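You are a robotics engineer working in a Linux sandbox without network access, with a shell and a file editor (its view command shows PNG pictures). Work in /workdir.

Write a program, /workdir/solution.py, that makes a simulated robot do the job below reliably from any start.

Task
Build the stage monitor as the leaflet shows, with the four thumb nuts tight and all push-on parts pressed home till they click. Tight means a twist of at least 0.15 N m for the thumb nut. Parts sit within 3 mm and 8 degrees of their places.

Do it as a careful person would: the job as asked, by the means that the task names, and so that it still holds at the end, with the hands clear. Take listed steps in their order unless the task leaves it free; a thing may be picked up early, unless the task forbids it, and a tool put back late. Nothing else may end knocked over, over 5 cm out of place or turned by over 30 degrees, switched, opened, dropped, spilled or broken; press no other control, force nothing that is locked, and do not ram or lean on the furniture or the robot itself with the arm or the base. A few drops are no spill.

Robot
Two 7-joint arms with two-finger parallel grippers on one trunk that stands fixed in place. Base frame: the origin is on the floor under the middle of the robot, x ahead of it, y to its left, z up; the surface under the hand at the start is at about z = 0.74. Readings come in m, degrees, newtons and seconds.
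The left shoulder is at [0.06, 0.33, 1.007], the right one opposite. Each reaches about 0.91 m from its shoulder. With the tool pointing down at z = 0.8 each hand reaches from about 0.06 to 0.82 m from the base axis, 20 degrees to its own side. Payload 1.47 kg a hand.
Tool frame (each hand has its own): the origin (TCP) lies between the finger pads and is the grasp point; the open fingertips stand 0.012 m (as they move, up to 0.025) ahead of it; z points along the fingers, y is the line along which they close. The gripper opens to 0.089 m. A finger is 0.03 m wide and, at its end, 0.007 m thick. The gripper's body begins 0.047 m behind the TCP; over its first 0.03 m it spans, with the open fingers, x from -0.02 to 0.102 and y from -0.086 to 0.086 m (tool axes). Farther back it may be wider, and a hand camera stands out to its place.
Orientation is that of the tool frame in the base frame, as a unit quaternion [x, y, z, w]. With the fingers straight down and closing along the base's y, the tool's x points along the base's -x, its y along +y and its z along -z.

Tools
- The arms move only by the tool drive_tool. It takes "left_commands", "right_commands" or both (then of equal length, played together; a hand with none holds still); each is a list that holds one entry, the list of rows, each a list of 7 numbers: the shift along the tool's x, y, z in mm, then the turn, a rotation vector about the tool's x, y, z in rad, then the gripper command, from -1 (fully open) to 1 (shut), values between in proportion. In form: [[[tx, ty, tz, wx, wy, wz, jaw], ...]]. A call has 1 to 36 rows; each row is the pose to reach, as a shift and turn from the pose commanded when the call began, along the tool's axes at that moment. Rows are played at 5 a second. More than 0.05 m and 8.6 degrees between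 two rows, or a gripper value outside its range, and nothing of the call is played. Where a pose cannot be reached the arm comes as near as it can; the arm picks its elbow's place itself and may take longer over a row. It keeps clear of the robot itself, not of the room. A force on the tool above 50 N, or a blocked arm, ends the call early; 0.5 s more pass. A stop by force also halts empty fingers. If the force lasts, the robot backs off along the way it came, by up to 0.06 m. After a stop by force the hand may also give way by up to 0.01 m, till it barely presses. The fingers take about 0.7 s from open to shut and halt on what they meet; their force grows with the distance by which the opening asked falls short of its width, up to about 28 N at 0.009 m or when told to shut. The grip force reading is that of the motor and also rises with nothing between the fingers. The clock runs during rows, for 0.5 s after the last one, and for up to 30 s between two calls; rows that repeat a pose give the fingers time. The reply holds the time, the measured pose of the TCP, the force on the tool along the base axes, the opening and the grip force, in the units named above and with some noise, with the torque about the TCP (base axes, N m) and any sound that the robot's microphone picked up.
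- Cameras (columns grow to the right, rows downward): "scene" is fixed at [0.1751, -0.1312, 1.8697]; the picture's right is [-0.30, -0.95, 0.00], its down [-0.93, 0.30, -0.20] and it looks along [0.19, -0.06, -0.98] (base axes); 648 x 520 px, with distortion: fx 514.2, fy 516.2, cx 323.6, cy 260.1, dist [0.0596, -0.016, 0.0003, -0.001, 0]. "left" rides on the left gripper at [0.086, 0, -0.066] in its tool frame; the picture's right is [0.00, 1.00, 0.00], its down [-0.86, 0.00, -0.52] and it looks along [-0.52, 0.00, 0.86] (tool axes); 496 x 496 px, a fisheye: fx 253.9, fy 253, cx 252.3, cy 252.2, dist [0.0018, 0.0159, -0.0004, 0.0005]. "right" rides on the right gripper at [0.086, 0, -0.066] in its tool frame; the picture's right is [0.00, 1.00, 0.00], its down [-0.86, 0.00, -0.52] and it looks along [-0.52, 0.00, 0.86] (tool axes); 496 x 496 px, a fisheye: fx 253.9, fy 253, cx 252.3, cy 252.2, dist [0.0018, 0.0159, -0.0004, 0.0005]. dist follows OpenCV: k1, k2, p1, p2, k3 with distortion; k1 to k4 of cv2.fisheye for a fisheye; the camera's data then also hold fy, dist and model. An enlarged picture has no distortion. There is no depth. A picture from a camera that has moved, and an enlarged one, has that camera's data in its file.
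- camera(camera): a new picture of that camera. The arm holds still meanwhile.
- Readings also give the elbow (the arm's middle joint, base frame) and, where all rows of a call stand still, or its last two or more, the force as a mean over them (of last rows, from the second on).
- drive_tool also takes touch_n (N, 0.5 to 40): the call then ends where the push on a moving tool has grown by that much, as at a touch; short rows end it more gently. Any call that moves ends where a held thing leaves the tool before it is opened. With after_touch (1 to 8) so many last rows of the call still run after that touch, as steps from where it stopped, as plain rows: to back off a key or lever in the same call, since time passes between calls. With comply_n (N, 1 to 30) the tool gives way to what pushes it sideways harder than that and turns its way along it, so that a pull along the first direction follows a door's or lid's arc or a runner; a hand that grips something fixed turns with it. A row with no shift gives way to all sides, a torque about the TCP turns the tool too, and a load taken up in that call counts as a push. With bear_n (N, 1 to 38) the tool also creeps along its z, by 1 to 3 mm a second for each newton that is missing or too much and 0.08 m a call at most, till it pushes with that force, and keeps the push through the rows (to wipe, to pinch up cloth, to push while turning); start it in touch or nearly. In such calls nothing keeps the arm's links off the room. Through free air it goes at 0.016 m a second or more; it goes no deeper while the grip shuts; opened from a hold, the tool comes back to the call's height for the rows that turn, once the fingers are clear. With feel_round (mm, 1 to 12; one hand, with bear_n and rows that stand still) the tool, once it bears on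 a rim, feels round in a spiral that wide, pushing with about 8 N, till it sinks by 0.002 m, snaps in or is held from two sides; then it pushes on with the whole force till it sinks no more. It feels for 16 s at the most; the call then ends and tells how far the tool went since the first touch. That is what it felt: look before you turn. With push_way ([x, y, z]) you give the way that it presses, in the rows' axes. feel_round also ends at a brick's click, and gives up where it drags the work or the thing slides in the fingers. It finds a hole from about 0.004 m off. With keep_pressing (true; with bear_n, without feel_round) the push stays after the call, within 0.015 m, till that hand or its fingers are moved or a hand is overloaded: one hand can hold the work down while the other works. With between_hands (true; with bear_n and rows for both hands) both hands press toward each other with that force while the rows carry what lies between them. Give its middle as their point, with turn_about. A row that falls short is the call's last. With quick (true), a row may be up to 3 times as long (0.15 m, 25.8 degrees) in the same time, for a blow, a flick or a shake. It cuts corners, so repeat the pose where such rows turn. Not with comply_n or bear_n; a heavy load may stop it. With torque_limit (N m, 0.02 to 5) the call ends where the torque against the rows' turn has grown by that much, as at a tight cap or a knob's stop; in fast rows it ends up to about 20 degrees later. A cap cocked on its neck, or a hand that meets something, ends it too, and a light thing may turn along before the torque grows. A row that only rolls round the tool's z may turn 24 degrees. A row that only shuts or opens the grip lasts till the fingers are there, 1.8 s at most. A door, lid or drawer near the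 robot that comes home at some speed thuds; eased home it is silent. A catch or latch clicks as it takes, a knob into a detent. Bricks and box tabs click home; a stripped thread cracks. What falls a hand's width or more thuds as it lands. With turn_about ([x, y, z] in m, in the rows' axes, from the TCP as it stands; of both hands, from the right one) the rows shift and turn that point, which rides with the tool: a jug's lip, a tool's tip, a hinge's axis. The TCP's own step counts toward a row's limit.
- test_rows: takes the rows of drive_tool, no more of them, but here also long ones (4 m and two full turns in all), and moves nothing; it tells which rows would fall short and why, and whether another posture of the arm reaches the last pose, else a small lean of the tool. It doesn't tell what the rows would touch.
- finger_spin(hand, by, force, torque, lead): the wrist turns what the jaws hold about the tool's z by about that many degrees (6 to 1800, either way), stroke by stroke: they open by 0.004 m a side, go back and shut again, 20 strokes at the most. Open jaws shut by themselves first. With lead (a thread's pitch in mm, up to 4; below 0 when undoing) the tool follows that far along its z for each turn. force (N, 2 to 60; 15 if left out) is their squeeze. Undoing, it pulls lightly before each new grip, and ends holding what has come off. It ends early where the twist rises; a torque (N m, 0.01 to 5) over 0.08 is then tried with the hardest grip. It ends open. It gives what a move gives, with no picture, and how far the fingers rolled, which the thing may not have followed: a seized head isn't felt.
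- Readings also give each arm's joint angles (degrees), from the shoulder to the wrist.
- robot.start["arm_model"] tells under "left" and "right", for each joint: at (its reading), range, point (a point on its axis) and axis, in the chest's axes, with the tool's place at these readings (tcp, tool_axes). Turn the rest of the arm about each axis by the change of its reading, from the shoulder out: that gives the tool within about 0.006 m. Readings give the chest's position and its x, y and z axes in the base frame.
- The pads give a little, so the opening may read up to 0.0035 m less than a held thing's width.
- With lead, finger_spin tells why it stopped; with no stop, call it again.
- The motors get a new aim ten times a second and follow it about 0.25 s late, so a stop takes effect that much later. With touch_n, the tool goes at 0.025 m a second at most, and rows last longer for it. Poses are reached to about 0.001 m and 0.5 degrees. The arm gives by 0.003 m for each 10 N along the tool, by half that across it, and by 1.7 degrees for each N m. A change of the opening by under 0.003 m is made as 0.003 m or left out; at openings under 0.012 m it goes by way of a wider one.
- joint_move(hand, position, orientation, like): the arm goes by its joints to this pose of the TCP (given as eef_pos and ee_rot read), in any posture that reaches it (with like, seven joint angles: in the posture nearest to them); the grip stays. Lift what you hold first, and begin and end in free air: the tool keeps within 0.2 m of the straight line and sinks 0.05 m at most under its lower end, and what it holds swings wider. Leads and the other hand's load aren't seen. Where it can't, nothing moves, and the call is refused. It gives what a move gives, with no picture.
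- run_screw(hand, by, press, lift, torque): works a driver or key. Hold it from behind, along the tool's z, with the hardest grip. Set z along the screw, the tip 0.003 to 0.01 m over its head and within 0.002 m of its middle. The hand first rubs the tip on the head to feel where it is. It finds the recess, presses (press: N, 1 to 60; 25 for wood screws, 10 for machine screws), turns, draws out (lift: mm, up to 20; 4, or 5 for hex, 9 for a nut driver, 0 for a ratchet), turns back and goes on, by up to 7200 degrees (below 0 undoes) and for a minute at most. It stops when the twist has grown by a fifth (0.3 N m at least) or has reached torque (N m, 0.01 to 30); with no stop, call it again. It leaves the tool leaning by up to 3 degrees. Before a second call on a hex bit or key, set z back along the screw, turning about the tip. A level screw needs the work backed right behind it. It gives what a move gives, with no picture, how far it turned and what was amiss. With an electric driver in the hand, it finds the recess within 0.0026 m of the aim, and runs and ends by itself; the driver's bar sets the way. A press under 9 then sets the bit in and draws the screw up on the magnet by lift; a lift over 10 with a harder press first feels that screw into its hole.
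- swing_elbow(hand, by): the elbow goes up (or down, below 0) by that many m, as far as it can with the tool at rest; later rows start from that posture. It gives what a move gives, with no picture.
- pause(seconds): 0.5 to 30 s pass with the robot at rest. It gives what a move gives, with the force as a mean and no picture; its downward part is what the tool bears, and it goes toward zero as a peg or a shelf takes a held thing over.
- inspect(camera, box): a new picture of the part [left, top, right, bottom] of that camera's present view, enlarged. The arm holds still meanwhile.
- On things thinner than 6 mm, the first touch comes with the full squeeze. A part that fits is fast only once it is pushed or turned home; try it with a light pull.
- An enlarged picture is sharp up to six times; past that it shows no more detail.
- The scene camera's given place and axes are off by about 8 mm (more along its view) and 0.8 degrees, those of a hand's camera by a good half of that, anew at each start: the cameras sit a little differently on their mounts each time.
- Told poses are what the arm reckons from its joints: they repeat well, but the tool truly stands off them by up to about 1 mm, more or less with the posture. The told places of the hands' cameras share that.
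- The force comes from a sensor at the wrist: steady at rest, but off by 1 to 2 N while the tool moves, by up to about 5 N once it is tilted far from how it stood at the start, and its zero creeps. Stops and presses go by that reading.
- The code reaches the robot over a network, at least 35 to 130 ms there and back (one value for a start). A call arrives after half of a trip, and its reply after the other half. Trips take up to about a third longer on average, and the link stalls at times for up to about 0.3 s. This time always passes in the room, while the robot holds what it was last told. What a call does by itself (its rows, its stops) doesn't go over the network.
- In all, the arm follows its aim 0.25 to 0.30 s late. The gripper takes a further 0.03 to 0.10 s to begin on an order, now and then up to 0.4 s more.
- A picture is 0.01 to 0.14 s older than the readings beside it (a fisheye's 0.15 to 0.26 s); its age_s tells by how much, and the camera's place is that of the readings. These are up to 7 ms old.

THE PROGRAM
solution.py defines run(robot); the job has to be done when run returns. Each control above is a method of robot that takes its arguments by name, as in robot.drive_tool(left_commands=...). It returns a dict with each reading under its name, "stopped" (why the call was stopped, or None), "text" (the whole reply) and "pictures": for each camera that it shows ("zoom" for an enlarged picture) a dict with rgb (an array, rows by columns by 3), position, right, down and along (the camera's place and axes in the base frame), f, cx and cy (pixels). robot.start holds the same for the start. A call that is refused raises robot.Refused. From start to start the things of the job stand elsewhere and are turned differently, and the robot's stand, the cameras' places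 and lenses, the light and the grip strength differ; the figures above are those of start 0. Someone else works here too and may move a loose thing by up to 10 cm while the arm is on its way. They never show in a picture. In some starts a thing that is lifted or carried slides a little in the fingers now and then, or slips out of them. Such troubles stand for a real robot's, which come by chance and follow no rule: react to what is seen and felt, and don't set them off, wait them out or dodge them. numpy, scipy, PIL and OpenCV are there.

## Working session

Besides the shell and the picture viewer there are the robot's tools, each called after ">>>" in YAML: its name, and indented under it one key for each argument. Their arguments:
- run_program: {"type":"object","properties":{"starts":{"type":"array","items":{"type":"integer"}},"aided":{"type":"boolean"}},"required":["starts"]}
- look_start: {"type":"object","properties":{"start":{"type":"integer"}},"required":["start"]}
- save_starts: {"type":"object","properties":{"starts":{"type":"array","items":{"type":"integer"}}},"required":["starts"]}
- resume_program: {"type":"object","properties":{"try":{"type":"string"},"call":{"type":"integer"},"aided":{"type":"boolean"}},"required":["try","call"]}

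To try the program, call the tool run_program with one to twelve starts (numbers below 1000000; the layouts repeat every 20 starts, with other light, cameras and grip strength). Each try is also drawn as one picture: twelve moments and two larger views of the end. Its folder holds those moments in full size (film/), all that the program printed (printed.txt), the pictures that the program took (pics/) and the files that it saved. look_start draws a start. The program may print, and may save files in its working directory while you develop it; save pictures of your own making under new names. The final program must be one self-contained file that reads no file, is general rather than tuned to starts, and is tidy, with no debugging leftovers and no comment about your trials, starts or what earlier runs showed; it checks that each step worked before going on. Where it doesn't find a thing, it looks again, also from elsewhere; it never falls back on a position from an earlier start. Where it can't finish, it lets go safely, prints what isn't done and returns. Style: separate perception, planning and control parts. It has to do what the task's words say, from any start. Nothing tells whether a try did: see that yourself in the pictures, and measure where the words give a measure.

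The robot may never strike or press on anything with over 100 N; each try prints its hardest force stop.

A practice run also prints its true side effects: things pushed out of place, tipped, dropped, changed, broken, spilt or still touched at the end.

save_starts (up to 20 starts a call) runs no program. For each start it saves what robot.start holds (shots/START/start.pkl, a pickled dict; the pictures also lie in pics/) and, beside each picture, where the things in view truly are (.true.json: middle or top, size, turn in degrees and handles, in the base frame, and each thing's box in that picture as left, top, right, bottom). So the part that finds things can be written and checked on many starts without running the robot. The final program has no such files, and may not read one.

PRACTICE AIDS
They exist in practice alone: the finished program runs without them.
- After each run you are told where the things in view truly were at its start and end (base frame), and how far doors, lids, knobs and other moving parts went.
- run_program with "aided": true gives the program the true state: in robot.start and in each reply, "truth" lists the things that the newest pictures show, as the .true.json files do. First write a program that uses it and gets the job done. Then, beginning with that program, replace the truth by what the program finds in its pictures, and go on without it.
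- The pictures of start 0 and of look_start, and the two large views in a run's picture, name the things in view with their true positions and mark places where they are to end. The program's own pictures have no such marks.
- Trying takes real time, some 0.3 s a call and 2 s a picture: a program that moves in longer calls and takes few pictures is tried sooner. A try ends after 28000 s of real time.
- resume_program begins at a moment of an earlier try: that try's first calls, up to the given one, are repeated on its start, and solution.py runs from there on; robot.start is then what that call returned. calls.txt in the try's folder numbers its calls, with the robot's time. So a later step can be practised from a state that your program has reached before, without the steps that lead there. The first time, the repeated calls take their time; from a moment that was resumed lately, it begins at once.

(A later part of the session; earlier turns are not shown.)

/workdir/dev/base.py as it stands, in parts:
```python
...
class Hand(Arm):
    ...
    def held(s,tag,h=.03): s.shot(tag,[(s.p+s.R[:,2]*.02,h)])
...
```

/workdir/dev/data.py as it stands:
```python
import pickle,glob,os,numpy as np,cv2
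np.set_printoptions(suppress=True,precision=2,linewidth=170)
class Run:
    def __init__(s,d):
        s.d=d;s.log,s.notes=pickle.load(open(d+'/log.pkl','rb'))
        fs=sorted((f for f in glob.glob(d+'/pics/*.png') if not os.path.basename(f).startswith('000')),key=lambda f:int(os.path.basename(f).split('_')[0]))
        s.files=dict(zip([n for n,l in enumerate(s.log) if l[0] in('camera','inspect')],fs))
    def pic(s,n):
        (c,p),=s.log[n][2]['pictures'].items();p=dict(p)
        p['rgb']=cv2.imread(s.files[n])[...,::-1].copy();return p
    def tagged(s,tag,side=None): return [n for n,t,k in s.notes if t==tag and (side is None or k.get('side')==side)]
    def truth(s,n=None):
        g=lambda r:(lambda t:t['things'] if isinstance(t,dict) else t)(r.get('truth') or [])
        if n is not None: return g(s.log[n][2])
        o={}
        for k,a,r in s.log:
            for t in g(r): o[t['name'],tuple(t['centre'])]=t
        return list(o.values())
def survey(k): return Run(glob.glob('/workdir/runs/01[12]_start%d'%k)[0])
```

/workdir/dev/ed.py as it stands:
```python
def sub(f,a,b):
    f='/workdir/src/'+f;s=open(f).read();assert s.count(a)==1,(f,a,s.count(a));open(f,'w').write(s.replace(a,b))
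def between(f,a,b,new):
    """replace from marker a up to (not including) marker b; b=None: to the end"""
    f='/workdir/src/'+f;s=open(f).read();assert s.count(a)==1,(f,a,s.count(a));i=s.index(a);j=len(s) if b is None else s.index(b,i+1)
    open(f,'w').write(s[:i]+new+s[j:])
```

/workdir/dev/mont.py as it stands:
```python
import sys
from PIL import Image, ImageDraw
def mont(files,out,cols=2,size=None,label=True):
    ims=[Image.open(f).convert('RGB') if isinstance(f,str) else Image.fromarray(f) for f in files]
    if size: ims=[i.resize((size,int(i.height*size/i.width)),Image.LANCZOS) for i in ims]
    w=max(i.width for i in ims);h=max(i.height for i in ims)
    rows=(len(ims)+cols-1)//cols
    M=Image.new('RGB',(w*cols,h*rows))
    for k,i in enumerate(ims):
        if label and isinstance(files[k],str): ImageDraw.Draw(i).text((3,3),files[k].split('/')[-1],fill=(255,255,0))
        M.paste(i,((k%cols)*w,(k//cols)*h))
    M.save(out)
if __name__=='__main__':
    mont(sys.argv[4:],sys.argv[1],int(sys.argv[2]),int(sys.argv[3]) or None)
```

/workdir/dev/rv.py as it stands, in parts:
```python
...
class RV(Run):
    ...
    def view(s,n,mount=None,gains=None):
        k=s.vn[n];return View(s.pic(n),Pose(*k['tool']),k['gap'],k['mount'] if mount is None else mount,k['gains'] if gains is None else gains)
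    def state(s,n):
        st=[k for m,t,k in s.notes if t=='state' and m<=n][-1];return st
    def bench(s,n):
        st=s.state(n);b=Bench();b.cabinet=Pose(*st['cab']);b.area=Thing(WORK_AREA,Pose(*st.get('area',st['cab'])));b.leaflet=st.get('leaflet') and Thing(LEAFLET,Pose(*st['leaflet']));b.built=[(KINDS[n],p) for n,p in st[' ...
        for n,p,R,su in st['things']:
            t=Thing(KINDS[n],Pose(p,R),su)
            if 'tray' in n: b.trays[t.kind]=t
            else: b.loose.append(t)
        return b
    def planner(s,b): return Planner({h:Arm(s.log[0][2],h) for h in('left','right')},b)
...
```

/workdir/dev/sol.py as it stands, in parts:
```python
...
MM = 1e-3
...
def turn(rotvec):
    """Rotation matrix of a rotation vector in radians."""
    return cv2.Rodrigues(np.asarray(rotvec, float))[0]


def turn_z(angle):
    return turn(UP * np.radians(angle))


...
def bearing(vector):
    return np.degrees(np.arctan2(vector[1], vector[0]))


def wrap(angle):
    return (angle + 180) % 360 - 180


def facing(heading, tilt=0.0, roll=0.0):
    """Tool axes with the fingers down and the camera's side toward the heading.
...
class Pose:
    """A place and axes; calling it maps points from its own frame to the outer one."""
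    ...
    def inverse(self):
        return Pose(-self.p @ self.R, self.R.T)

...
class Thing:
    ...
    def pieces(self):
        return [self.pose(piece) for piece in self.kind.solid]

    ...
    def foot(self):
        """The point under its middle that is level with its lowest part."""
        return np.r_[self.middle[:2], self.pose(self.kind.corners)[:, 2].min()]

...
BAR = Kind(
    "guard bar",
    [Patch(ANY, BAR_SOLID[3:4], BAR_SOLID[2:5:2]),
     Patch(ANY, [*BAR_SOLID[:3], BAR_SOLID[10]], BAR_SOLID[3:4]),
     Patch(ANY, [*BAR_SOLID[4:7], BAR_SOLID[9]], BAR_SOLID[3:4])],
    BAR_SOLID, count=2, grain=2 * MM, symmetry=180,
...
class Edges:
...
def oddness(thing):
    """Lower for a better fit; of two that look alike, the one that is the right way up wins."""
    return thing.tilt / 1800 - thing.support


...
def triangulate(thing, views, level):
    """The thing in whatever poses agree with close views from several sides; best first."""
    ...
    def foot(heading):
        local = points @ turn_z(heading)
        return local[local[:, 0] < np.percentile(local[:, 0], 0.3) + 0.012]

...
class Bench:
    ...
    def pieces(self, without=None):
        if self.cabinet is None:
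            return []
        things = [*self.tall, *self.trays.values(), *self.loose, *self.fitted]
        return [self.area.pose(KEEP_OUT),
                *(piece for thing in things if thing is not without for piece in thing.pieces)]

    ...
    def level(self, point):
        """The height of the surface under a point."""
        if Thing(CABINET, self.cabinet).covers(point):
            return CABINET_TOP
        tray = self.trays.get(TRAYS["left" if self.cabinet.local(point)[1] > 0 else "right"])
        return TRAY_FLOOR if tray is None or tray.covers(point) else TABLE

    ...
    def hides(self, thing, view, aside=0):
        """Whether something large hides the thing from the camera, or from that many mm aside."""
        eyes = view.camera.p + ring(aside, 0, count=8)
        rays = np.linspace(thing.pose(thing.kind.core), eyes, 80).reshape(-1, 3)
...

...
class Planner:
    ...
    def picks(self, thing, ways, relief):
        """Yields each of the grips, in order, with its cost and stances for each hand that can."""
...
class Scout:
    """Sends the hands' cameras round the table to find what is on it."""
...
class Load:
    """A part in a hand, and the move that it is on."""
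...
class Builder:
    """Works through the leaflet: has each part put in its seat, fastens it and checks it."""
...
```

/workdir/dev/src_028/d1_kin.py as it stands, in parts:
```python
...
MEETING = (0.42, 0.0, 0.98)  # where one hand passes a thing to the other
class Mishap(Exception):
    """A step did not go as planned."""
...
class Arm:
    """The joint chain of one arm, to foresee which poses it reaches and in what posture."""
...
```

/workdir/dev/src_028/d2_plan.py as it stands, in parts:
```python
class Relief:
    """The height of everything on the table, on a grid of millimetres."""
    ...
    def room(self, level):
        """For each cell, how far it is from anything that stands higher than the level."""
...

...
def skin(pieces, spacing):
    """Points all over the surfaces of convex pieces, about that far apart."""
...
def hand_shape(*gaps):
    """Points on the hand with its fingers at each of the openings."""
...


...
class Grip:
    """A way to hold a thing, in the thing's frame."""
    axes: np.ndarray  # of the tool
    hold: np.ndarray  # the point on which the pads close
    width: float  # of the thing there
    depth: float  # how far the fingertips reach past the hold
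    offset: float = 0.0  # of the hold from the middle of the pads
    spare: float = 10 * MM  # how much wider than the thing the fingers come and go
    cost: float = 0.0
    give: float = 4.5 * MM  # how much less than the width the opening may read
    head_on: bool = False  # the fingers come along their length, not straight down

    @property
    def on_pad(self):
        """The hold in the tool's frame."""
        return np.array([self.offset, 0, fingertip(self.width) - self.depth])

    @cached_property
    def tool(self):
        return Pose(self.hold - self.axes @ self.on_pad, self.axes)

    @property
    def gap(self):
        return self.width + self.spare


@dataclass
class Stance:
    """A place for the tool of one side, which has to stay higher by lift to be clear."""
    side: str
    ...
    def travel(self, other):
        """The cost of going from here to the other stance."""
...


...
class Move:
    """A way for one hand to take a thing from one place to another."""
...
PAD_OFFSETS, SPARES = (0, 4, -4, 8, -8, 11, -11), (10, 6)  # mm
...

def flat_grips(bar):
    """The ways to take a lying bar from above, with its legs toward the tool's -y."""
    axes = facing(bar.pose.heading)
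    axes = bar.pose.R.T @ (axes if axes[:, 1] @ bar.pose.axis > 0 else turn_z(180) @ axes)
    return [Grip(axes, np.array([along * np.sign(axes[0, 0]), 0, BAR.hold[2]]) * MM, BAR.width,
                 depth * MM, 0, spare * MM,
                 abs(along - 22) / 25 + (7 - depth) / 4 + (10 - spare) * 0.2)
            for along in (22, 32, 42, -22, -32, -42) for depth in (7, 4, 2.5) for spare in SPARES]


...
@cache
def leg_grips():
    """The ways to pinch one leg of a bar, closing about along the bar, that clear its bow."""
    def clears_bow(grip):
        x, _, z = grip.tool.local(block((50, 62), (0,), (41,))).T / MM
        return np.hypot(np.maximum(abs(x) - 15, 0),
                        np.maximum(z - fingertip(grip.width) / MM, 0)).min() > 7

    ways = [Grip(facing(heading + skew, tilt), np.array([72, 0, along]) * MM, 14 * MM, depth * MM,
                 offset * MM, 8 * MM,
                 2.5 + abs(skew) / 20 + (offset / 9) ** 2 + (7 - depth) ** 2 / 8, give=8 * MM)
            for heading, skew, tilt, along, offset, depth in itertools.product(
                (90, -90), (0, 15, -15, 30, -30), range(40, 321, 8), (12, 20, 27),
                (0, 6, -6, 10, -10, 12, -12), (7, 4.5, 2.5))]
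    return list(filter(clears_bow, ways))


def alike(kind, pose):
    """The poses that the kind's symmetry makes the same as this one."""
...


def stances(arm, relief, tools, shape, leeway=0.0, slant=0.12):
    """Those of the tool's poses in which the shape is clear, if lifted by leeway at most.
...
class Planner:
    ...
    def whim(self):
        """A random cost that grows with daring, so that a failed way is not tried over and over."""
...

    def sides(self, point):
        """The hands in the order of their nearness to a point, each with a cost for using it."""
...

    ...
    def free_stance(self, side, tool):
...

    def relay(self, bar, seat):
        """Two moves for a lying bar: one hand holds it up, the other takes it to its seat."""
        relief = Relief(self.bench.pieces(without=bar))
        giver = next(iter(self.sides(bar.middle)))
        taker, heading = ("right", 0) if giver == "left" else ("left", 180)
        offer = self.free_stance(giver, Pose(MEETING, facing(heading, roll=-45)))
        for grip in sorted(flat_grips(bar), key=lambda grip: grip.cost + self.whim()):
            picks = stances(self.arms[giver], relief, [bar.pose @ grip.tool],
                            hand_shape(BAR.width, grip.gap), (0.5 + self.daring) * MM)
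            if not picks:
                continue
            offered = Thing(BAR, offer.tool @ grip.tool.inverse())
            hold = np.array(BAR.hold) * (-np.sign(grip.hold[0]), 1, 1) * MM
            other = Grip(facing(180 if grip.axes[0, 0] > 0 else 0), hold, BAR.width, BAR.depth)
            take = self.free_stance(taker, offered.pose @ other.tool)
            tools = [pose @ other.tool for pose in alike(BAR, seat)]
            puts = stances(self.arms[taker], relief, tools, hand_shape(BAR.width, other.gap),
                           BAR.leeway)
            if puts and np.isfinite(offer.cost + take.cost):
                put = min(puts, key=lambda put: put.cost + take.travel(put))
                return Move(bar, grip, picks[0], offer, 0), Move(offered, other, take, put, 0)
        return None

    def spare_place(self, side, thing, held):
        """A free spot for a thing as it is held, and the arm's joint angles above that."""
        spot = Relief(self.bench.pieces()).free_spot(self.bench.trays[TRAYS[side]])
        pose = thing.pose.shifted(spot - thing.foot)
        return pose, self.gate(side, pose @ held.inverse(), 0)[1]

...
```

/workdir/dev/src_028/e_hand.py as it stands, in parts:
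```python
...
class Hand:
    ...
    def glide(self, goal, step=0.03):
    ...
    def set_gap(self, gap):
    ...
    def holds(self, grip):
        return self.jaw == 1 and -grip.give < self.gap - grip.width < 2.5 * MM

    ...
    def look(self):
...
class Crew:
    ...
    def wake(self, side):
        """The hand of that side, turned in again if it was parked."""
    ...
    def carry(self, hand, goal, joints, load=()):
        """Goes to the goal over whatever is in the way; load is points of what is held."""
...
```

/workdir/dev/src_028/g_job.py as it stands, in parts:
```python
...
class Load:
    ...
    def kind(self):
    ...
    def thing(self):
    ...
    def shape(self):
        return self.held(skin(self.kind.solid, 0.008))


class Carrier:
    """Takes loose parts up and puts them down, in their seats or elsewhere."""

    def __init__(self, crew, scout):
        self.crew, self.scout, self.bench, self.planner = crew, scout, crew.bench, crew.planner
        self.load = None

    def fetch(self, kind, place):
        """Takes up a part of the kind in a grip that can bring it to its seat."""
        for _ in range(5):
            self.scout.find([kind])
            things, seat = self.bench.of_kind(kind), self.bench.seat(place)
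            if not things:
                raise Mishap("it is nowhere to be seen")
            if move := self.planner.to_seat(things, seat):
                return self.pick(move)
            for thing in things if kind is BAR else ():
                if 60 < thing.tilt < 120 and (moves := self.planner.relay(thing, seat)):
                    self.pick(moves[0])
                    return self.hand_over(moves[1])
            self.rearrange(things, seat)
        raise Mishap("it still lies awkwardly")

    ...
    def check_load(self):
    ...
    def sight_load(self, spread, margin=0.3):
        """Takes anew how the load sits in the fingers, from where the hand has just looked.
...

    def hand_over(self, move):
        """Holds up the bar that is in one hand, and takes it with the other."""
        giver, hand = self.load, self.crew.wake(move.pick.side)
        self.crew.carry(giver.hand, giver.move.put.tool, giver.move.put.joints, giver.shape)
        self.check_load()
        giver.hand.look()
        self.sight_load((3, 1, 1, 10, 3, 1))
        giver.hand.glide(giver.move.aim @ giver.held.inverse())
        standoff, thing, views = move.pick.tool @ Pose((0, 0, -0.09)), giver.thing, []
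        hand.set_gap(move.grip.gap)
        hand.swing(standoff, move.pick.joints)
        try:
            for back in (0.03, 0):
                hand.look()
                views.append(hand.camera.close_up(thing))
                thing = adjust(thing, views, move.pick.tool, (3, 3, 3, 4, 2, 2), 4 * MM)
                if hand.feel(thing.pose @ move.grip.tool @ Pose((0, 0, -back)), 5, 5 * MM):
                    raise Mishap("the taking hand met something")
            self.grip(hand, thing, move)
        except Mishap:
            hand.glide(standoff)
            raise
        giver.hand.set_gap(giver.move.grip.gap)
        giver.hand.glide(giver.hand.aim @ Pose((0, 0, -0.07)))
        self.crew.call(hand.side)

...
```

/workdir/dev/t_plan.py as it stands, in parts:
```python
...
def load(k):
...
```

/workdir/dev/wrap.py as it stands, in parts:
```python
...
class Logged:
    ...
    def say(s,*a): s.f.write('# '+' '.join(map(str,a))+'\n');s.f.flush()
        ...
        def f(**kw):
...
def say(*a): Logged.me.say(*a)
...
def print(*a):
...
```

```bash
cd /workdir; cat > /tmp/t3.py <<'E'
from rv import *
import glob,pickle,sys
from multiprocessing import Pool
def job(a):
    d,n,k=a
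    r=RV(d);views=[r.view(m) for m in k['views']]
    if not views: return None
    fits=triangulate(Thing(BAR,Pose(*k['a'])),views,k['level'])
    truth=[x for m in k['views'] for x in (r.log[m][2].get('truth') or []) if x['name']=='guard bar']
    b=r.bench(n)
    return d,n,[(f.pose.p,f.pose.R,f.support,f.foot[2]-b.level(f.middle),all(b.hides(f,v) for v in views),any(t.kind is BAR and np.linalg.norm(t.middle-f.middle)<.008 for t in b.fitted)) for f in fits],truth
jobs=[]
for d in sorted(glob.glob('/workdir/runs/02[68]_*')):
    r=RV(d)
    for n,t,k in r.notes:
        if t=='study' and k['kind']=='guard bar' and k['support']>.45: jobs.append((d,n,k))
print(len(jobs),flush=True)
with Pool(2) as p: res=[x for x in p.map(job,jobs,1) if x]
pickle.dump(res,open('/tmp/barfits.pkl','wb'))
E
time OMP_NUM_THREADS=1 timeout 570 dev/py /tmp/t3.py
```

```text
60
real	9m16.203s
user	18m10.449s
sys	0m3.101s
```

```bash
cd /workdir; cat > /tmp/t4.py <<'E'
from rv import *
import pickle
res=pickle.load(open('/tmp/barfits.pkl','rb'))
def err(t,truth):
    if not truth: return 999,0
    x=min(truth,key=lambda x:np.linalg.norm(np.array(x['centre'])-t.middle))
    return np.linalg.norm(np.array(x['centre'])-t.middle)*1e3,abs(x.get('tilt',0)-t.tilt)
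crit={'old':lambda t,h:oddness(t),'nobias':lambda t,h:-t.support,'hover':lambda t,h:-t.support+max(h-.005,0)/.2,'both':lambda t,h:oddness(t)+max(h-.005,0)/.2,'h+sink':lambda t,h:-t.support+max(h-.005,-h-.008,0)/.2}
tot={k:0 for k in crit};fp={k:0 for k in crit}
for d,n,fits,truth in res:
    F=[(Thing(BAR,Pose(p,R),s),h,hid) for p,R,s,h,hid,fitted in fits if not fitted] 
    if not F: continue
    out=[];picks=[]
    for k,c in crit.items():
        t,h,hid=min(F,key=lambda f:c(f[0],f[1]));e=err(t,truth);ok=e[0]<5 and e[1]<12
        tot[k]+=ok;fp[k]+=(not ok) and t.support>.57 and not hid;picks.append(ok)
        out.append('%s e%.0f/%.0f s%.2f h%.0f t%.0f%s'%(k[:3],*e,t.support,h*1e3,t.tilt,'H'*hid))
    if not all(picks): print(d[-12:],n,' | '.join(out[:3]+out[4:]),'best e%.0f'%min(err(f[0],truth)[0] for f in F))
print(tot,fp,len(res))
E
dev/py /tmp/t4.py
```

```text
026_start201 509 old e293/47 s0.54 h2 t124H | nob e293/47 s0.54 h2 t124H | hov e293/47 s0.54 h2 t124H | h+s e293/47 s0.54 h2 t124H best e242
026_start203 401 old e265/78 s0.58 h-105 t174H | nob e265/78 s0.58 h-105 t174H | hov e265/78 s0.58 h-105 t174H | h+s e259/69 s0.29 h-6 t165 best e232
026_start203 415 old e2/1 s0.57 h12 t95 | nob e4/28 s0.57 h1 t124 | hov e4/28 s0.57 h1 t124 | h+s e4/28 s0.57 h1 t124 best e1
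026_start203 476 old e283/39 s0.57 h-103 t175H | nob e283/39 s0.57 h-103 t175H | hov e283/39 s0.57 h-103 t175H | h+s e246/74 s0.29 h-4 t164 best e237
026_start208 494 old e276/57 s0.50 h6 t20H | nob e271/98 s0.53 h1 t175H | hov e271/98 s0.53 h1 t175H | h+s e271/98 s0.53 h1 t175H best e262
026_start208 544 old e8/18 s0.57 h-4 t38 | nob e8/18 s0.57 h-4 t38 | hov e8/18 s0.57 h-4 t38 | h+s e8/18 s0.57 h-4 t38 best e1
026_start210 414 old e999/0 s0.80 h-2 t179 | nob e999/0 s0.80 h-2 t179 | hov e999/0 s0.80 h-2 t179 | h+s e999/0 s0.80 h-2 t179 best e999
026_start210 464 old e999/0 s0.74 h-0 t75 | nob e999/0 s0.74 h-0 t75 | hov e999/0 s0.74 h-0 t75 | h+s e999/0 s0.74 h-0 t75 best e999
026_start218 394 old e315/43 s0.51 h-1 t120 | nob e315/43 s0.51 h-1 t120 | hov e315/43 s0.51 h-1 t120 | h+s e315/43 s0.51 h-1 t120 best e274
026_start218 443 old e4/23 s0.59 h2 t15 | nob e4/23 s0.59 h2 t15 | hov e4/23 s0.59 h2 t15 | h+s e4/23 s0.59 h2 t15 best e1
026_start218 560 old e5/23 s0.57 h3 t15 | nob e5/23 s0.57 h3 t15 | hov e5/23 s0.57 h3 t15 | h+s e5/23 s0.57 h3 t15 best e1
026_start218 572 old e296/80 s0.55 h4 t118 | nob e296/80 s0.55 h4 t118 | hov e296/80 s0.55 h4 t118 | h+s e296/80 s0.55 h4 t118 best e251
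026_start219 460 old e370/153 s0.57 h-1 t179H | nob e370/153 s0.57 h-1 t179H | hov e370/153 s0.57 h-1 t179H | h+s e370/153 s0.57 h-1 t179H best e326
028_start222 423 old e23/165 s0.61 h12 t15 | nob e4/14 s0.69 h-4 t166 | hov e4/14 s0.69 h-4 t166 | h+s e4/14 s0.69 h-4 t166 best e3
028_start222 495 old e118/165 s0.55 h114 t15 | nob e118/165 s0.55 h114 t15 | hov e17/49 s0.53 h-103 t131 | h+s e17/49 s0.53 h-103 t131 best e17
028_start222 566 old e120/179 s0.52 h118 t1 | nob e118/19 s0.56 h119 t161 | hov e22/113 s0.35 h-102 t67 | h+s e99/18 s0.51 h98 t162 best e22
028_start222 620 old e247/99 s0.48 h-4 t81H | nob e247/99 s0.48 h-4 t81H | hov e247/99 s0.48 h-4 t81H | h+s e247/99 s0.48 h-4 t81H best e206
028_start227 400 old e233/174 s0.48 h20 t6 | nob e233/174 s0.48 h20 t6 | hov e221/175 s0.47 h7 t5 | h+s e221/175 s0.47 h7 t5 best e199
{'old': np.int64(43), 'nobias': np.int64(42), 'hover': np.int64(42), 'both': np.int64(42), 'h+sink': np.int64(42)} {'old': np.int64(5), 'nobias': np.int64(6), 'hover': np.int64(6), 'both': np.int64(6), 'h+sink': np.int64(6)} 60
```

```bash
cd /workdir; ls dev; cat dev/build.sh; ls dev/res* 2>/dev/null && cat dev/res*.py | head -40; cat /tmp/x.py; cat dev/drop_bar.py; cat src/a_geometry.py
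```

```text
ba.py
base.py
benches.pkl
build.sh
cal.pkl
data.py
draw.py
drop.py
drop_bar.py
drop_gap.py
drops.py
ed.py
exp_collect.py
exp_shape.py
fake.py
mont.py
probe.py
py
rv.py
showlog.sh
sol.py
spoil.py
src_016
src_025
src_026
src_028
t_bar.py
t_board.py
t_cab.py
t_cal.py
t_dims.py
t_dims2.py
t_hm.py
t_match.py
t_mos.py
t_plan.py
t_relay.py
t_seat.py
t_show.py
t_survey.py
t_tmp.py
t_tray.py
t_ver.py
vis.py
wrap.py
#!/bin/bash
# usage: build.sh [extra files...]  -> solution.py with dev logging
cd /workdir; cat src/*.py "$@" dev/wrap.py > solution.py; cat src/*.py > dev/sol.py; python3 -c "import ast;ast.parse(open('solution.py').read())"
Builder.TRIES=10;WALL=3000;NDROP=2;Scout.MOST_VAIN_ROUNDS=2
PLAN=[GASKET,WOOFER,NUT,BAR]
_widen=Carrier.widen_gap
def _widen2(c,stance,way):
    t=c.bench.trays[TRAYS[stance.side]];say('SHOVE',_td(t),np.round(t.pose.local(stance.tool.p)*1e3));_widen(c,stance,way)
    say('SHOVED',_td(c.bench.trays[TRAYS[stance.side]]),'h %.1f -> %.1f'%(t.pose.heading,c.bench.trays[TRAYS[stance.side]].pose.heading))
Carrier.widen_gap=_widen2

# ---------------------------------------------------------------- dev: forced drops of bars
_B=dict(armed=False,n=Counter(),rng=None)
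_insert=Carrier.insert
def _insert2(c,place):
    if _B['rng'] is None: _B['rng']=np.random.default_rng(int(abs(Logged.me.start['left_eef_pos'][0]*1e4+Logged.me.start['right_eef_pos'][1]*1e7)))
    if c.load.kind is BAR and _B['n'][place]<NDROP and _tm.time()-Logged.me.w0<WALL-600:
        _B['n'][place]+=1;_B['armed']=c
    return _insert(c,place)
Carrier.insert=_insert2
_follow=Hand.follow
def _follow2(h,poses):
    c,_B['armed']=_B['armed'],False
    if not c: return _follow(h,poses)
    load,rng=c.load,_B['rng'];ys=np.array([c.bench.cabinet.local((p@load.held)(BAR.middle))[1] for p in poses])
    y=rng.uniform(.155,.2) if rng.random()<.55 else rng.uniform(.05,.155)
    cut=min(int(np.argmin(abs(ys-y)))+1,len(poses)-1);cut=max(cut,3);poses=poses[:cut+1]
    steps=[h.aim.inverse()@p for p in poses];jaw=float(np.clip(1-2*(load.move.grip.width+.006)/FULL_GAP,-1,1))
    rows=[[*(s.p/MM).tolist(),*Rotation.from_matrix(s.R).as_rotvec().tolist(),1. if i<cut-1 else jaw] for i,s in enumerate(steps)]
    h.order('drive_tool',poses[-1],**{h.side+'_commands':[rows]})
    h.drive([h.aim]*2)
    say('DROPPED',_td(load.thing),'row',cut,'y %.0f'%(y*1e3),'gap %.1f'%(h.gap*1e3))
    raise Mishap('dropped on purpose')
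Hand.follow=_follow2
def _build(s):
    if not s.persist("looking round",s.scout.get_bearings): return
    s.to_do=[st for st in s.to_do if st[0] in PLAN]
    for step in list(s.to_do):
        if _tm.time()-Logged.me.w0>WALL: return say('OUT OF TIME')
        t=Logged.me.t
        if s.persist(step[0].name,s.fit,*step): s.to_do.remove(step);say('STEP OK',step[0].name,'%.0f'%(Logged.me.t-t))
        else: return say('STEP FAILED',step[0].name,'%.0f'%(Logged.me.t-t))
Builder.build=_build
_search=Scout.search
def _search2(s,*a,**k):
    if _tm.time()-Logged.me.w0>WALL+200: Scout.MOST_VAIN_ROUNDS=0;raise Mishap('out of time')
    return _search(s,*a,**k)
Scout.search=_search2
_all=Scout.look_all_round
def _all2(s,kinds):
    if s.bench.built and s.lacks(kinds): say('ALL ROUND')
    return _all(s,kinds)
Scout.look_all_round=_all2
"""Builds the stage monitor of the leaflet with a two-armed robot.

Sections: geometry, the things of the job, perception, planning, control, the job.
Lengths are in metres and angles in degrees unless a name or a factor says otherwise.
"""
import itertools
from collections import Counter
from contextlib import suppress
from dataclasses import dataclass, replace
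from functools import cache, cached_property

import cv2
import numpy as np
from scipy import ndimage
from scipy.spatial import ConvexHull
from scipy.spatial.transform import Rotation

# ======================================================================================
# Geometry
# ======================================================================================

MM = 1e-3
UP = np.array([0.0, 0.0, 1.0])


def unit(vectors):
    vectors = np.asarray(vectors, float)
    return vectors / np.maximum(np.linalg.norm(vectors, axis=-1, keepdims=True), 1e-12)


def turn(rotvec):
    """Rotation matrix of a rotation vector in radians."""
    return cv2.Rodrigues(np.asarray(rotvec, float))[0]


def turn_z(angle):
    return turn(UP * np.radians(angle))


def turn_onto(a, b):
    """The shortest rotation that takes the direction a to the direction b."""
    axis = np.cross(a, b)
    if np.linalg.norm(axis) < 1e-9:
        axis = np.cross(a, np.roll(a, 1) + [0.3, -0.2, 0.1])
    return turn(unit(axis) * np.radians(angle_between(a, b)))


def angle_between(a, b):
    return np.degrees(np.arccos(np.clip(unit(a) @ unit(b), -1, 1)))


def bearing(vector):
    return np.degrees(np.arctan2(vector[1], vector[0]))


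def wrap(angle):
    return (angle + 180) % 360 - 180


def facing(heading, tilt=0.0, roll=0.0):
    """Tool axes with the fingers down and the camera's side toward the heading.

    A positive tilt raises the camera's side; roll leans the tool along its closing line.
    """
    down = turn_z(heading) @ np.diag([1.0, -1.0, -1.0])
    return down @ Rotation.from_euler("yx", [tilt, roll], degrees=True).as_matrix()


class Pose:
    """A place and axes; calling it maps points from its own frame to the outer one."""

    def __init__(self, p=(0, 0, 0), R=np.eye(3)):
        self.p, self.R = np.array(p, float), np.array(R, float)

    def __call__(self, points):
        return np.asarray(points) @ self.R.T + self.p

    def __matmul__(self, other):
        return Pose(self(other.p), self.R @ other.R)

    def local(self, points):
        return (np.asarray(points) - self.p) @ self.R

    def inverse(self):
        return Pose(-self.p @ self.R, self.R.T)

    def shifted(self, shift):
        return Pose(self.p + shift, self.R)

    def at_height(self, z):
        return Pose([self.p[0], self.p[1], z], self.R)

    def nudged(self, twist):
        """Shifted by twist[:3] and turned by twist[3:], both along its own axes."""
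        return self @ Pose(twist[:3], turn(twist[3:6]))

    @property
    def axis(self):
        return self.R[:, 2]

    @property
    def heading(self):
        return bearing(self.R[:, 0])


def line(start, goal, step, swing=8.0):
    """Evenly spaced poses that lead from start to goal."""
    twist = Rotation.from_matrix(start.R.T @ goal.R).as_rotvec()
    count = max(np.linalg.norm(goal.p - start.p) / step, np.degrees(np.linalg.norm(twist)) / swing)
    shares = np.linspace(0, 1, int(count) + 2)[1:]
    return [Pose(start.p + (goal.p - start.p) * s, start.R @ turn(twist * s)) for s in shares]
```

```bash
cd /workdir; cat > /tmp/e1.py <<'E'
from ed import *
P='/workdir/src/d2_plan.py'
sub(P,'''    head_on: bool = False  # the fingers come along their length, not straight down
''','''    square: bool = False  # the thing is square there, and the pads may be on its corners
    head_on: bool = False  # the fingers come along their length, not straight down
''')
sub(P,'''    def gap(self):
        return self.width + self.spare
''','''    def gap(self):
        return self.width + self.spare

    def explains(self, gap):
        """Whether shut fingers that read this opening have the thing between them."""
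        return -self.give < gap - self.width < (4.5 if self.square else 2.5) * MM
''')
between(P,'def flat_grips(bar):','@cache\ndef leg_grips','''def bow_grip(axes, along, depth=7, spare=10, cost=0.0):
    """A grip on a bar's bow; the lengths are in mm."""
    return Grip(axes, np.array([along, 0, BAR.hold[2]]) * MM, BAR.width, depth * MM, 0, spare * MM,
                cost, square=True)


def flat_grips(bar):
    """The ways to take a lying bar from above, with its legs toward the tool's -y."""
    axes = facing(bar.pose.heading)
    axes = bar.pose.R.T @ (axes if axes[:, 1] @ bar.pose.axis > 0 else turn_z(180) @ axes)
    return [bow_grip(axes, along * np.sign(axes[0, 0]), depth, spare,
                     abs(along - 22) / 25 + (7 - depth) / 4 + (10 - spare) * 0.2)
            for along in (22, 32, 42, -22, -32, -42) for depth in (7, 4, 2.5) for spare in SPARES]


def bow_grips(bar):
    """The ways to take a bar by its bow, however it lies, also where there is hardly room."""
    return [bow_grip(bar.pose.R.T @ facing(bar.pose.heading + heading, roll=roll), along, depth,
                     spare, (along / 60) ** 2 + (7 - depth) ** 2 / 8 + (10 - spare) * 0.2)
            for heading, roll, along, depth, spare in itertools.product(
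                (0, 180), (0, 10, -10, 22, -22, 35, -35), range(-48, 49, 3), (7, 4.5, 3),
                (*SPARES, 3))]


''')
between(P,'    def relay(self, bar, seat):','    def spare_place','''    def relay(self, bar, seat):
        """A move that holds up a lying bar for the other hand to take to its seat, or None."""
        relief = Relief(self.bench.pieces(without=bar))
        side = next(iter(self.sides(bar.middle)))
        offer = self.free_stance(side, Pose(MEETING, facing(0 if side == "left" else 180, roll=-45)))
        for grip in sorted(flat_grips(bar), key=lambda grip: grip.cost + self.whim()):
            for pick in stances(self.arms[side], relief, [bar.pose @ grip.tool],
                                hand_shape(BAR.width, grip.gap), (0.5 + self.daring) * MM):
                move = Move(bar, grip, pick, offer, offer.cost)
                if np.isfinite(move.cost) and self.take_over(move, move.aim, seat):
                    return move
        return None

    def take_over(self, offer, pose, seat):
        """The move by which the other hand takes a bar that is held up in that pose, or None."""
        side = OTHER_SIDE[offer.put.side]
        grip = bow_grip(facing(180 if offer.grip.axes[0, 0] > 0 else 0),
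                        -np.sign(offer.grip.hold[0]) * BAR.hold[0])
        take = self.free_stance(side, pose @ grip.tool)
        puts = stances(self.arms[side], Relief(self.bench.pieces(without=offer.thing)),
                       [goal @ grip.tool for goal in alike(BAR, seat)],
                       hand_shape(BAR.width, grip.gap), BAR.leeway)
        if not puts or np.isinf(take.cost):
            return None
        put = min(puts, key=lambda put: put.cost + take.travel(put))
        return Move(Thing(BAR, pose), grip, take, put, 0)

''')
H='/workdir/src/e_hand.py'
sub(H,'self.jaw == 1 and -grip.give < self.gap - grip.width < 2.5 * MM','self.jaw == 1 and grip.explains(self.gap)')
J='/workdir/src/g_job.py'
sub(J,'''        return self.held(skin(self.kind.solid, 0.008))
''','''        return self.held(skin(self.kind.solid, 0.008))

    def square_up(self):
        """Where the opening shows that the pads lie flat on a square, they have turned it so."""
        if self.move.grip.square and self.hand.gap < self.move.grip.width + MM:
            skew, hold = wrap(4 * bearing(self.gripped.R[1, 1:])) / 4, Pose(self.move.hold)
            turned = hold @ Pose(R=turn((np.radians(skew), 0, 0))) @ hold.inverse()
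            self.gripped = self.held = self.gripped @ turned if abs(skew) > 10 else self.gripped
''')
sub(J,'''                if 60 < thing.tilt < 120 and (moves := self.planner.relay(thing, seat)):
                    self.pick(moves[0])
                    return self.hand_over(moves[1])
''','''                if 60 < thing.tilt < 120 and (move := self.planner.relay(thing, seat)):
                    self.pick(move)
                    return self.hand_over(seat)
''')
between(J,'    def hand_over(self, move):','        standoff, thing, views','''    def hand_over(self, seat):
        """Holds up the bar that is in one hand, and takes it with the other."""
        giver, offer = self.load, self.load.move
        hand = self.crew.wake(OTHER_SIDE[giver.hand.side])
        self.crew.carry(giver.hand, offer.put.tool, offer.put.joints, giver.shape)
        self.check_load()
        giver.square_up()
        if not (move := self.planner.take_over(offer, offer.put.tool @ giver.gripped, seat)):
            raise Mishap("the other hand cannot take it over")
        giver.hand.look()
        self.sight_load((3, 1, 1, 10, 3, 1))
        giver.hand.glide(move.thing.pose @ giver.held.inverse())
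''')
sub(J,'giver.hand.set_gap(giver.move.grip.gap)','giver.hand.set_gap(offer.grip.gap)')
E
dev/py /tmp/e1.py; sed -n 1,25p src/d1_kin.py; grep -n MEETING src/*.py; awk 'length>100' src/*.py; cat dev/wrap.py | head -70
```

```text
# ======================================================================================
# Planning
# ======================================================================================

SWING_HEIGHT = CABINET_TOP + 0.08  # an empty hand stays above this when it moves by its joints
PARKING_ANGLE = 35  # how far to its own side an idle arm points, at least
MEETING = (0.42, 0.0, 0.98)  # where one hand passes a thing to the other


class Mishap(Exception):
    """A step did not go as planned."""


class Refusal(Mishap):
    """The robot did not begin a move."""


class Arm:
    """The joint chain of one arm, to foresee which poses it reaches and in what posture."""

    def __init__(self, start, side):
        model = start["arm_model"][side]
        chest = Pose(start["chest position"], np.transpose(start["chest axes"]))
        self.side, self.mirror = side, 1 if side == "right" else -1
        self.rest, self.limits = np.array(model["at"]), np.array(model["range"])
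src/d1_kin.py:7:MEETING = (0.42, 0.0, 0.98)  # where one hand passes a thing to the other
src/d2_plan.py:390:        offer = self.free_stance(giver, Pose(MEETING, facing(heading, roll=-45)))


# ---------------------------------------------------------------- dev logging
import pickle as _pk, time as _tm, traceback as _tb
class Logged:
    def __init__(s,r):
        s._r=r;s.start=r.start;s.Refused=r.Refused;s.n=0;s.t=r.start['t'];s.log=[('start',{},s.strip(r.start))];s.f=open('log.txt','w');s.w0=_tm.time();s.notes=[]
        Logged.me=s
    def strip(s,r):
        o={k:v for k,v in r.items() if k!='pictures'}
        o['pictures']={c:{k:v for k,v in p.items() if k!='rgb'} for c,p in r.get('pictures',{}).items()}
        return o
    def say(s,*a): s.f.write('# '+' '.join(map(str,a))+'\n');s.f.flush()
    def note(s,tag,**kw): s.notes.append((s.n,tag,kw))
    def save(s,end=True):
        _pk.dump((s.log,s.notes),open('log.pkl','wb'));end and s.say('wall %.0f sim %.0f calls %d'%(_tm.time()-s.w0,s.t,s.n))
    def __getattr__(s,k):
        def f(**kw):
            try: r=getattr(s._r,k)(**kw)
            except s.Refused as e:
                s.say('REFUSED',k,str(e)[:300]);raise
            s.n+=1;s.t=r.get('t',s.t);s.log.append((k,kw,s.strip(r)))
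            if k not in('camera','inspect'):
                h=kw.get('hand') or ('left' if 'left_commands' in kw else 'right')
                ex=[l[:200] for l in r['text'].split('\n') if not l.startswith(('left_','right_','chest','t:','stops so far','stopped in row','truth')) and 'joints allow' not in l]
                st=r['stopped'];st='' if not st else 'TOUCH' if 'changed' in st else st[:110]
                R=Rotation.from_quat(r[h+'_ee_rot']).as_matrix() if h+'_ee_rot' in r else None
                if R is not None: s.f.write('%d %.0f %s %s p %s h%.0f t%.0f F %s gap %.1f %s %s %s\n'%(s.n,s.t,h[0],k[:5],np.round(np.array(r[h+'_eef_pos'])*1e3,1).tolist(),bearing(R[:,0]),angle_between(R[:,2],-UP),np.round(r[h+'_contact_force']).astype(int).tolist(),r[h+'_finger_gap']*1e3,{a:b for a,b in kw.items() if a not in('hand','position','orientation','like','left_commands','right_commands')} or '',st,ex or ''));s.f.flush()
            return r
        return f
def say(*a): Logged.me.say(*a)
def note(tag,**kw): Logged.me.note(tag,**kw)
_inner=run
_print=print
def print(*a):
    say('>>',*a)
def run(robot):
    robot=Logged(robot)
    try: _inner(robot)
    except Exception:
        say(_tb.format_exc());_print(_tb.format_exc())
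    finally: robot.save()Traceback (most recent call last):
  File "/tmp/e1.py", line 3, in <module>
    sub(P,'''    head_on: bool = False  # the fingers come along their length, not straight down
    ~~~^^^^^^^^^^^^^^^^^^^^^^^^^^^^^^^^^^^^^^^^^^^^^^^^^^^^^^^^^^^^^^^^^^^^^^^^^^^^^^^^^^^^^^^^^
    ''','''    square: bool = False  # the thing is square there, and the pads may be on its corners
    ^^^^^^^^^^^^^^^^^^^^^^^^^^^^^^^^^^^^^^^^^^^^^^^^^^^^^^^^^^^^^^^^^^^^^^^^^^^^^^^^^^^^^^^^^^^^^^^^
        head_on: bool = False  # the fingers come along their length, not straight down
        ^^^^^^^^^^^^^^^^^^^^^^^^^^^^^^^^^^^^^^^^^^^^^^^^^^^^^^^^^^^^^^^^^^^^^^^^^^^^^^^
    ''')
    ^^^^
  File "/workdir/dev/ed.py", line 2, in sub
    f='/workdir/src/'+f;s=open(f).read();assert s.count(a)==1,(f,a,s.count(a));open(f,'w').write(s.replace(a,b))
                          ~~~~^^^
FileNotFoundError: [Errno 2] No such file or directory: '/workdir/src//workdir/src/d2_plan.py'
```

```bash
cd /workdir; sed -i "s#/workdir/src/##" /tmp/e1.py; cat >> /tmp/e1.py <<'E'
sub('d1_kin.py','''to the other
''','''to the other
OTHER_SIDE = {"left": "right", "right": "left"}
''')
sub('d2_plan.py','''        offer = self.free_stance(side, Pose(MEETING, facing(0 if side == "left" else 180, roll=-45)))
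''','''        heading = 0 if side == "left" else 180
        offer = self.free_stance(side, Pose(MEETING, facing(heading, roll=-45)))
''')
sub(J,'''            turned = hold @ Pose(R=turn((np.radians(skew), 0, 0))) @ hold.inverse()
            self.gripped = self.held = self.gripped @ turned if abs(skew) > 10 else self.gripped
''','''            if abs(skew) > 10:
                turned = hold @ Pose(R=turn((np.radians(skew), 0, 0))) @ hold.inverse()
                self.gripped = self.held = self.gripped @ turned
''')
E
dev/py /tmp/e1.py; awk 'length>100' src/*.py; dev/build.sh dev/probe.py; dev/py /tmp/unused.py; diff <(cat dev/src_028/*.py) dev/sol.py | grep -c '^[<>]'; grep -n "RESUME" -r dev/*.py /tmp/*.py /tmp/*.sh | grep -v probe.py | head; cat /tmp/barcases.py | head -40
```

```text
93
/tmp/sol_026.py:2490:RESUME=None
/tmp/sol_026.py:2492:    st=_pk.loads(_b64.b64decode(RESUME));b=scout.bench;K={k.name:k for k in [*LEAFLET_ORDER,*TRAYS.values()]}
/tmp/sol_026.py:2504:Scout.get_bearings=lambda s:_restore(s) if RESUME else _gb(s)
from rv import *
import time
def posed(mid,tilt,heading,axis_y):
    P=[Pose((0,0,0),turn_z(heading+k)@turn([np.radians(tilt),0,0])) for k in (0,180)]
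    P=[p for p in P if p.axis[1]*axis_y>=0][0]
    return Thing(BAR,P.shifted(np.array(mid)-P(BAR.middle)),0.8)
def cases():
    out=[]
    for s,n,th in ((211,578,None),(218,455,None),(208,451,None),(217,442,None),(215,600,posed((.433,-.124,.754),121,-4,-1)),(218,455,'wall'),(203,431,None),(207,453,'study')):
        r=RV('026_start%d'%s);b=r.bench(n)
        if th=='wall':
            k=[k for m,t,k in r.notes if t=='study' and m==443][0];views=[r.view(m) for m in k['views'][:2]]
            th=refine(posed((.513,-.089,.766),34,Pose(*k['b'][:2]).heading,-1),views,.003)
        elif th=='study':
            k=[k for m,t,k in r.notes if t=='study' and m==n][0];th=Thing(BAR,Pose(*k['b'][:2]))
        elif th is None: th=[t for t in b.of_kind(BAR) if t.tilt>6 and b.cabinet.local(t.middle)[0]<.15][0]
        b.loose=[t for t in b.loose if t.kind is not BAR]+[th]
        out.append((s,r.planner(b),b,th))
    return out
def dm(m):
    if not m: return None
    g=m.grip;return 'hold %s depth %.1f off %.0f spare %.0f lean %.0f slant %.0f cost g%.1f p%.1f'%(np.round(g.hold*1e3),g.depth*1e3,g.offset*1e3,g.spare*1e3,angle_between(m.pick.tool.axis,-UP),np.degrees(np.arcsin(m.pick.tool.R[2,1])),g.cost,m.pick.cost)
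if __name__=='__main__':
    for s,p,b,th in cases():
        seat=b.seat(BAR.seats[0] if (BAR,BAR.seats[0]) not in b.built else BAR.seats[1])
        l=b.cabinet.inverse()@th.pose
        print(s,'bow',np.round(l((0,0,.041))*1e3),'t%.0f h%.0f'%(th.tilt,l.heading))
        t0=time.time();print('   seat',dm(p.to_seat([th],seat)));m=p.relay(th,seat);print('   relay',dm(m and m[0]));print('   detour',dm(p.detour(th,seat)));print('   rescue',dm(p.rescue(th)),'%.0fs'%(time.time()-t0),flush=True)
```

```bash
cd /workdir; grep -ln "b64encode" /tmp/*.py /tmp/*.sh dev/* 2>/dev/null; ls runs | grep -v _start | head; ls runs | sed 's/_.*//' | sort | uniq -c | tr '\n' ' '; sed -n '545,550p' runs/028_start223/calls.txt
```

```text
      1 002       1 003       1 004       1 005       1 006       1 007       1 008       1 009      12 011       8 012       1 013       1 014       2 015      10 016       8 017      12 018      12 019      12 020      12 021      12 022      12 023      12 024      12 025      12 026       4 027       6 028 545 1627.0 s drive_tool
546 1629.0 s drive_tool
547 1630.2 s drive_tool
548 1632.9 s drive_tool
549 1635.5 s drive_tool
550 1640.2 s joint_move
```

```bash
cd /workdir; cat > dev/mkres.py <<'E'
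from rv import *
import sys,base64,pickle
r=RV(sys.argv[1]);n=int(sys.argv[2]);st=r.state(n)
print([m for m,t,k in r.notes if t=='state'][-8:],st['things'] and [(t[0],np.round(t[1],3).tolist()) for t in st['things'] if 'bar' in t[0]],file=sys.stderr)
s0=r.log[0][2]
print('RESUME=%r'%base64.b64encode(pickle.dumps(st)).decode())
print('_S0=_pk.loads(_b64.b64decode(%r))'%base64.b64encode(pickle.dumps({k:s0[k] for k in('arm_model','chest position','chest axes')})).decode())
print('_arm=Arm.__init__\nArm.__init__=lambda s,start,side:_arm(s,{**start,**_S0},side)')
E
dev/py dev/mkres.py 028_start223 548 > /tmp/res.py; cat > /tmp/x2.py <<'E'
NDROP=0;WALL=2400;Builder.TRIES=9;Scout.MOST_VAIN_ROUNDS=3
_sq=Load.square_up
def _sq2(l):
    a=l.thing.tilt;_sq(l);say('SQUARE gap %.1f tilt %.0f -> %.0f'%(l.hand.gap*1e3,a,l.thing.tilt))
Load.square_up=_sq2
E
dev/build.sh dev/probe.py dev/drop_bar.py /tmp/x.py /tmp/res.py /tmp/x2.py; sed -n 25,45p src/d1_kin.py
```

```text
        self.side, self.mirror = side, 1 if side == "right" else -1
        self.rest, self.limits = np.array(model["at"]), np.array(model["range"])
        self.points, self.axes = chest(model["point"]), unit(model["axis"]) @ chest.R.T
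        axes = Rotation.from_matrix(np.transpose(model["tool_axes"])).as_matrix()
        self.tool = chest @ Pose(model["tcp"], axes)
        self.shoulder = self.points[0]
        self.refusals = []  # places to which the robot found no way

    def inward(self, point):
        """The level direction from a point toward the shoulder."""
        return unit((self.shoulder - point) * (1, 1, 0))

    def forward(self, joints):
        """For rows of joint angles: the tool's place and axes, and each joint's point and axis."""
        R, p, points, axes = np.tile(np.eye(3), (len(joints), 1, 1)), 0, [], []
        for point, axis, angles in zip(self.points, self.axes, np.radians(joints - self.rest).T):
            points.append(R @ point + p)
            axes.append(R @ axis)
            K = np.cross(np.eye(3), axis)
            R = R @ (np.eye(3) + np.multiply.outer(np.sin(angles), K)
                     + np.multiply.outer(1 - np.cos(angles), K @ K))
python3.13: can't open file '/workdir/dev/dev/mkres.py': [Errno 2] No such file or directory
```

```bash
cd /workdir; dev/py mkres.py 028_start223 548 > /tmp/res.py; wc /tmp/res.py; dev/build.sh dev/probe.py dev/drop_bar.py /tmp/x.py /tmp/res.py /tmp/x2.py
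```

```text
   4    5 7468 /tmp/res.py[425, 480, 548, 592, 638, 642, 653, 653] [('guard bar', [0.497, -0.01, 0.777])]
```

```bash
cd /workdir; head -c 300 /tmp/res.py; echo; cut -c1-80 /tmp/res.py
```

```text
RESUME='gASVEA4AAAAAAAB9lCiMA2NhYpSMFm51bXB5Ll9jb3JlLm11bHRpYXJyYXmUjAxfcmVjb25zdHJ1Y3SUk5SMBW51bXB5lIwHbmRhcnJheZSTlEsAhZRDAWKUh5RSlChLAUsDhZRoBYwFZHR5cGWUk5SMAmY4lImIh5RSlChLA4wBPJROTk5K/////0r/////SwB0lGKJQxhp6raHW0jfP9jmiHobq8m/rdt1whnh6j+UdJRiaARoB0sAhZRoCYeUUpQoSwFLA0sDhpRoEYlDSMjVb+3i/u8/yk/f
RESUME='gASVEA4AAAAAAAB9lCiMA2NhYpSMFm51bXB5Ll9jb3JlLm11bHRpYXJyYXmUjAxfcmVjb25z
_S0=_pk.loads(_b64.b64decode('gASVWwcAAAAAAAB9lCiMCWFybV9tb2RlbJR9lCiMBGxlZnSUfZ
_arm=Arm.__init__
Arm.__init__=lambda s,start,side:_arm(s,{**start,**_S0},side)
```

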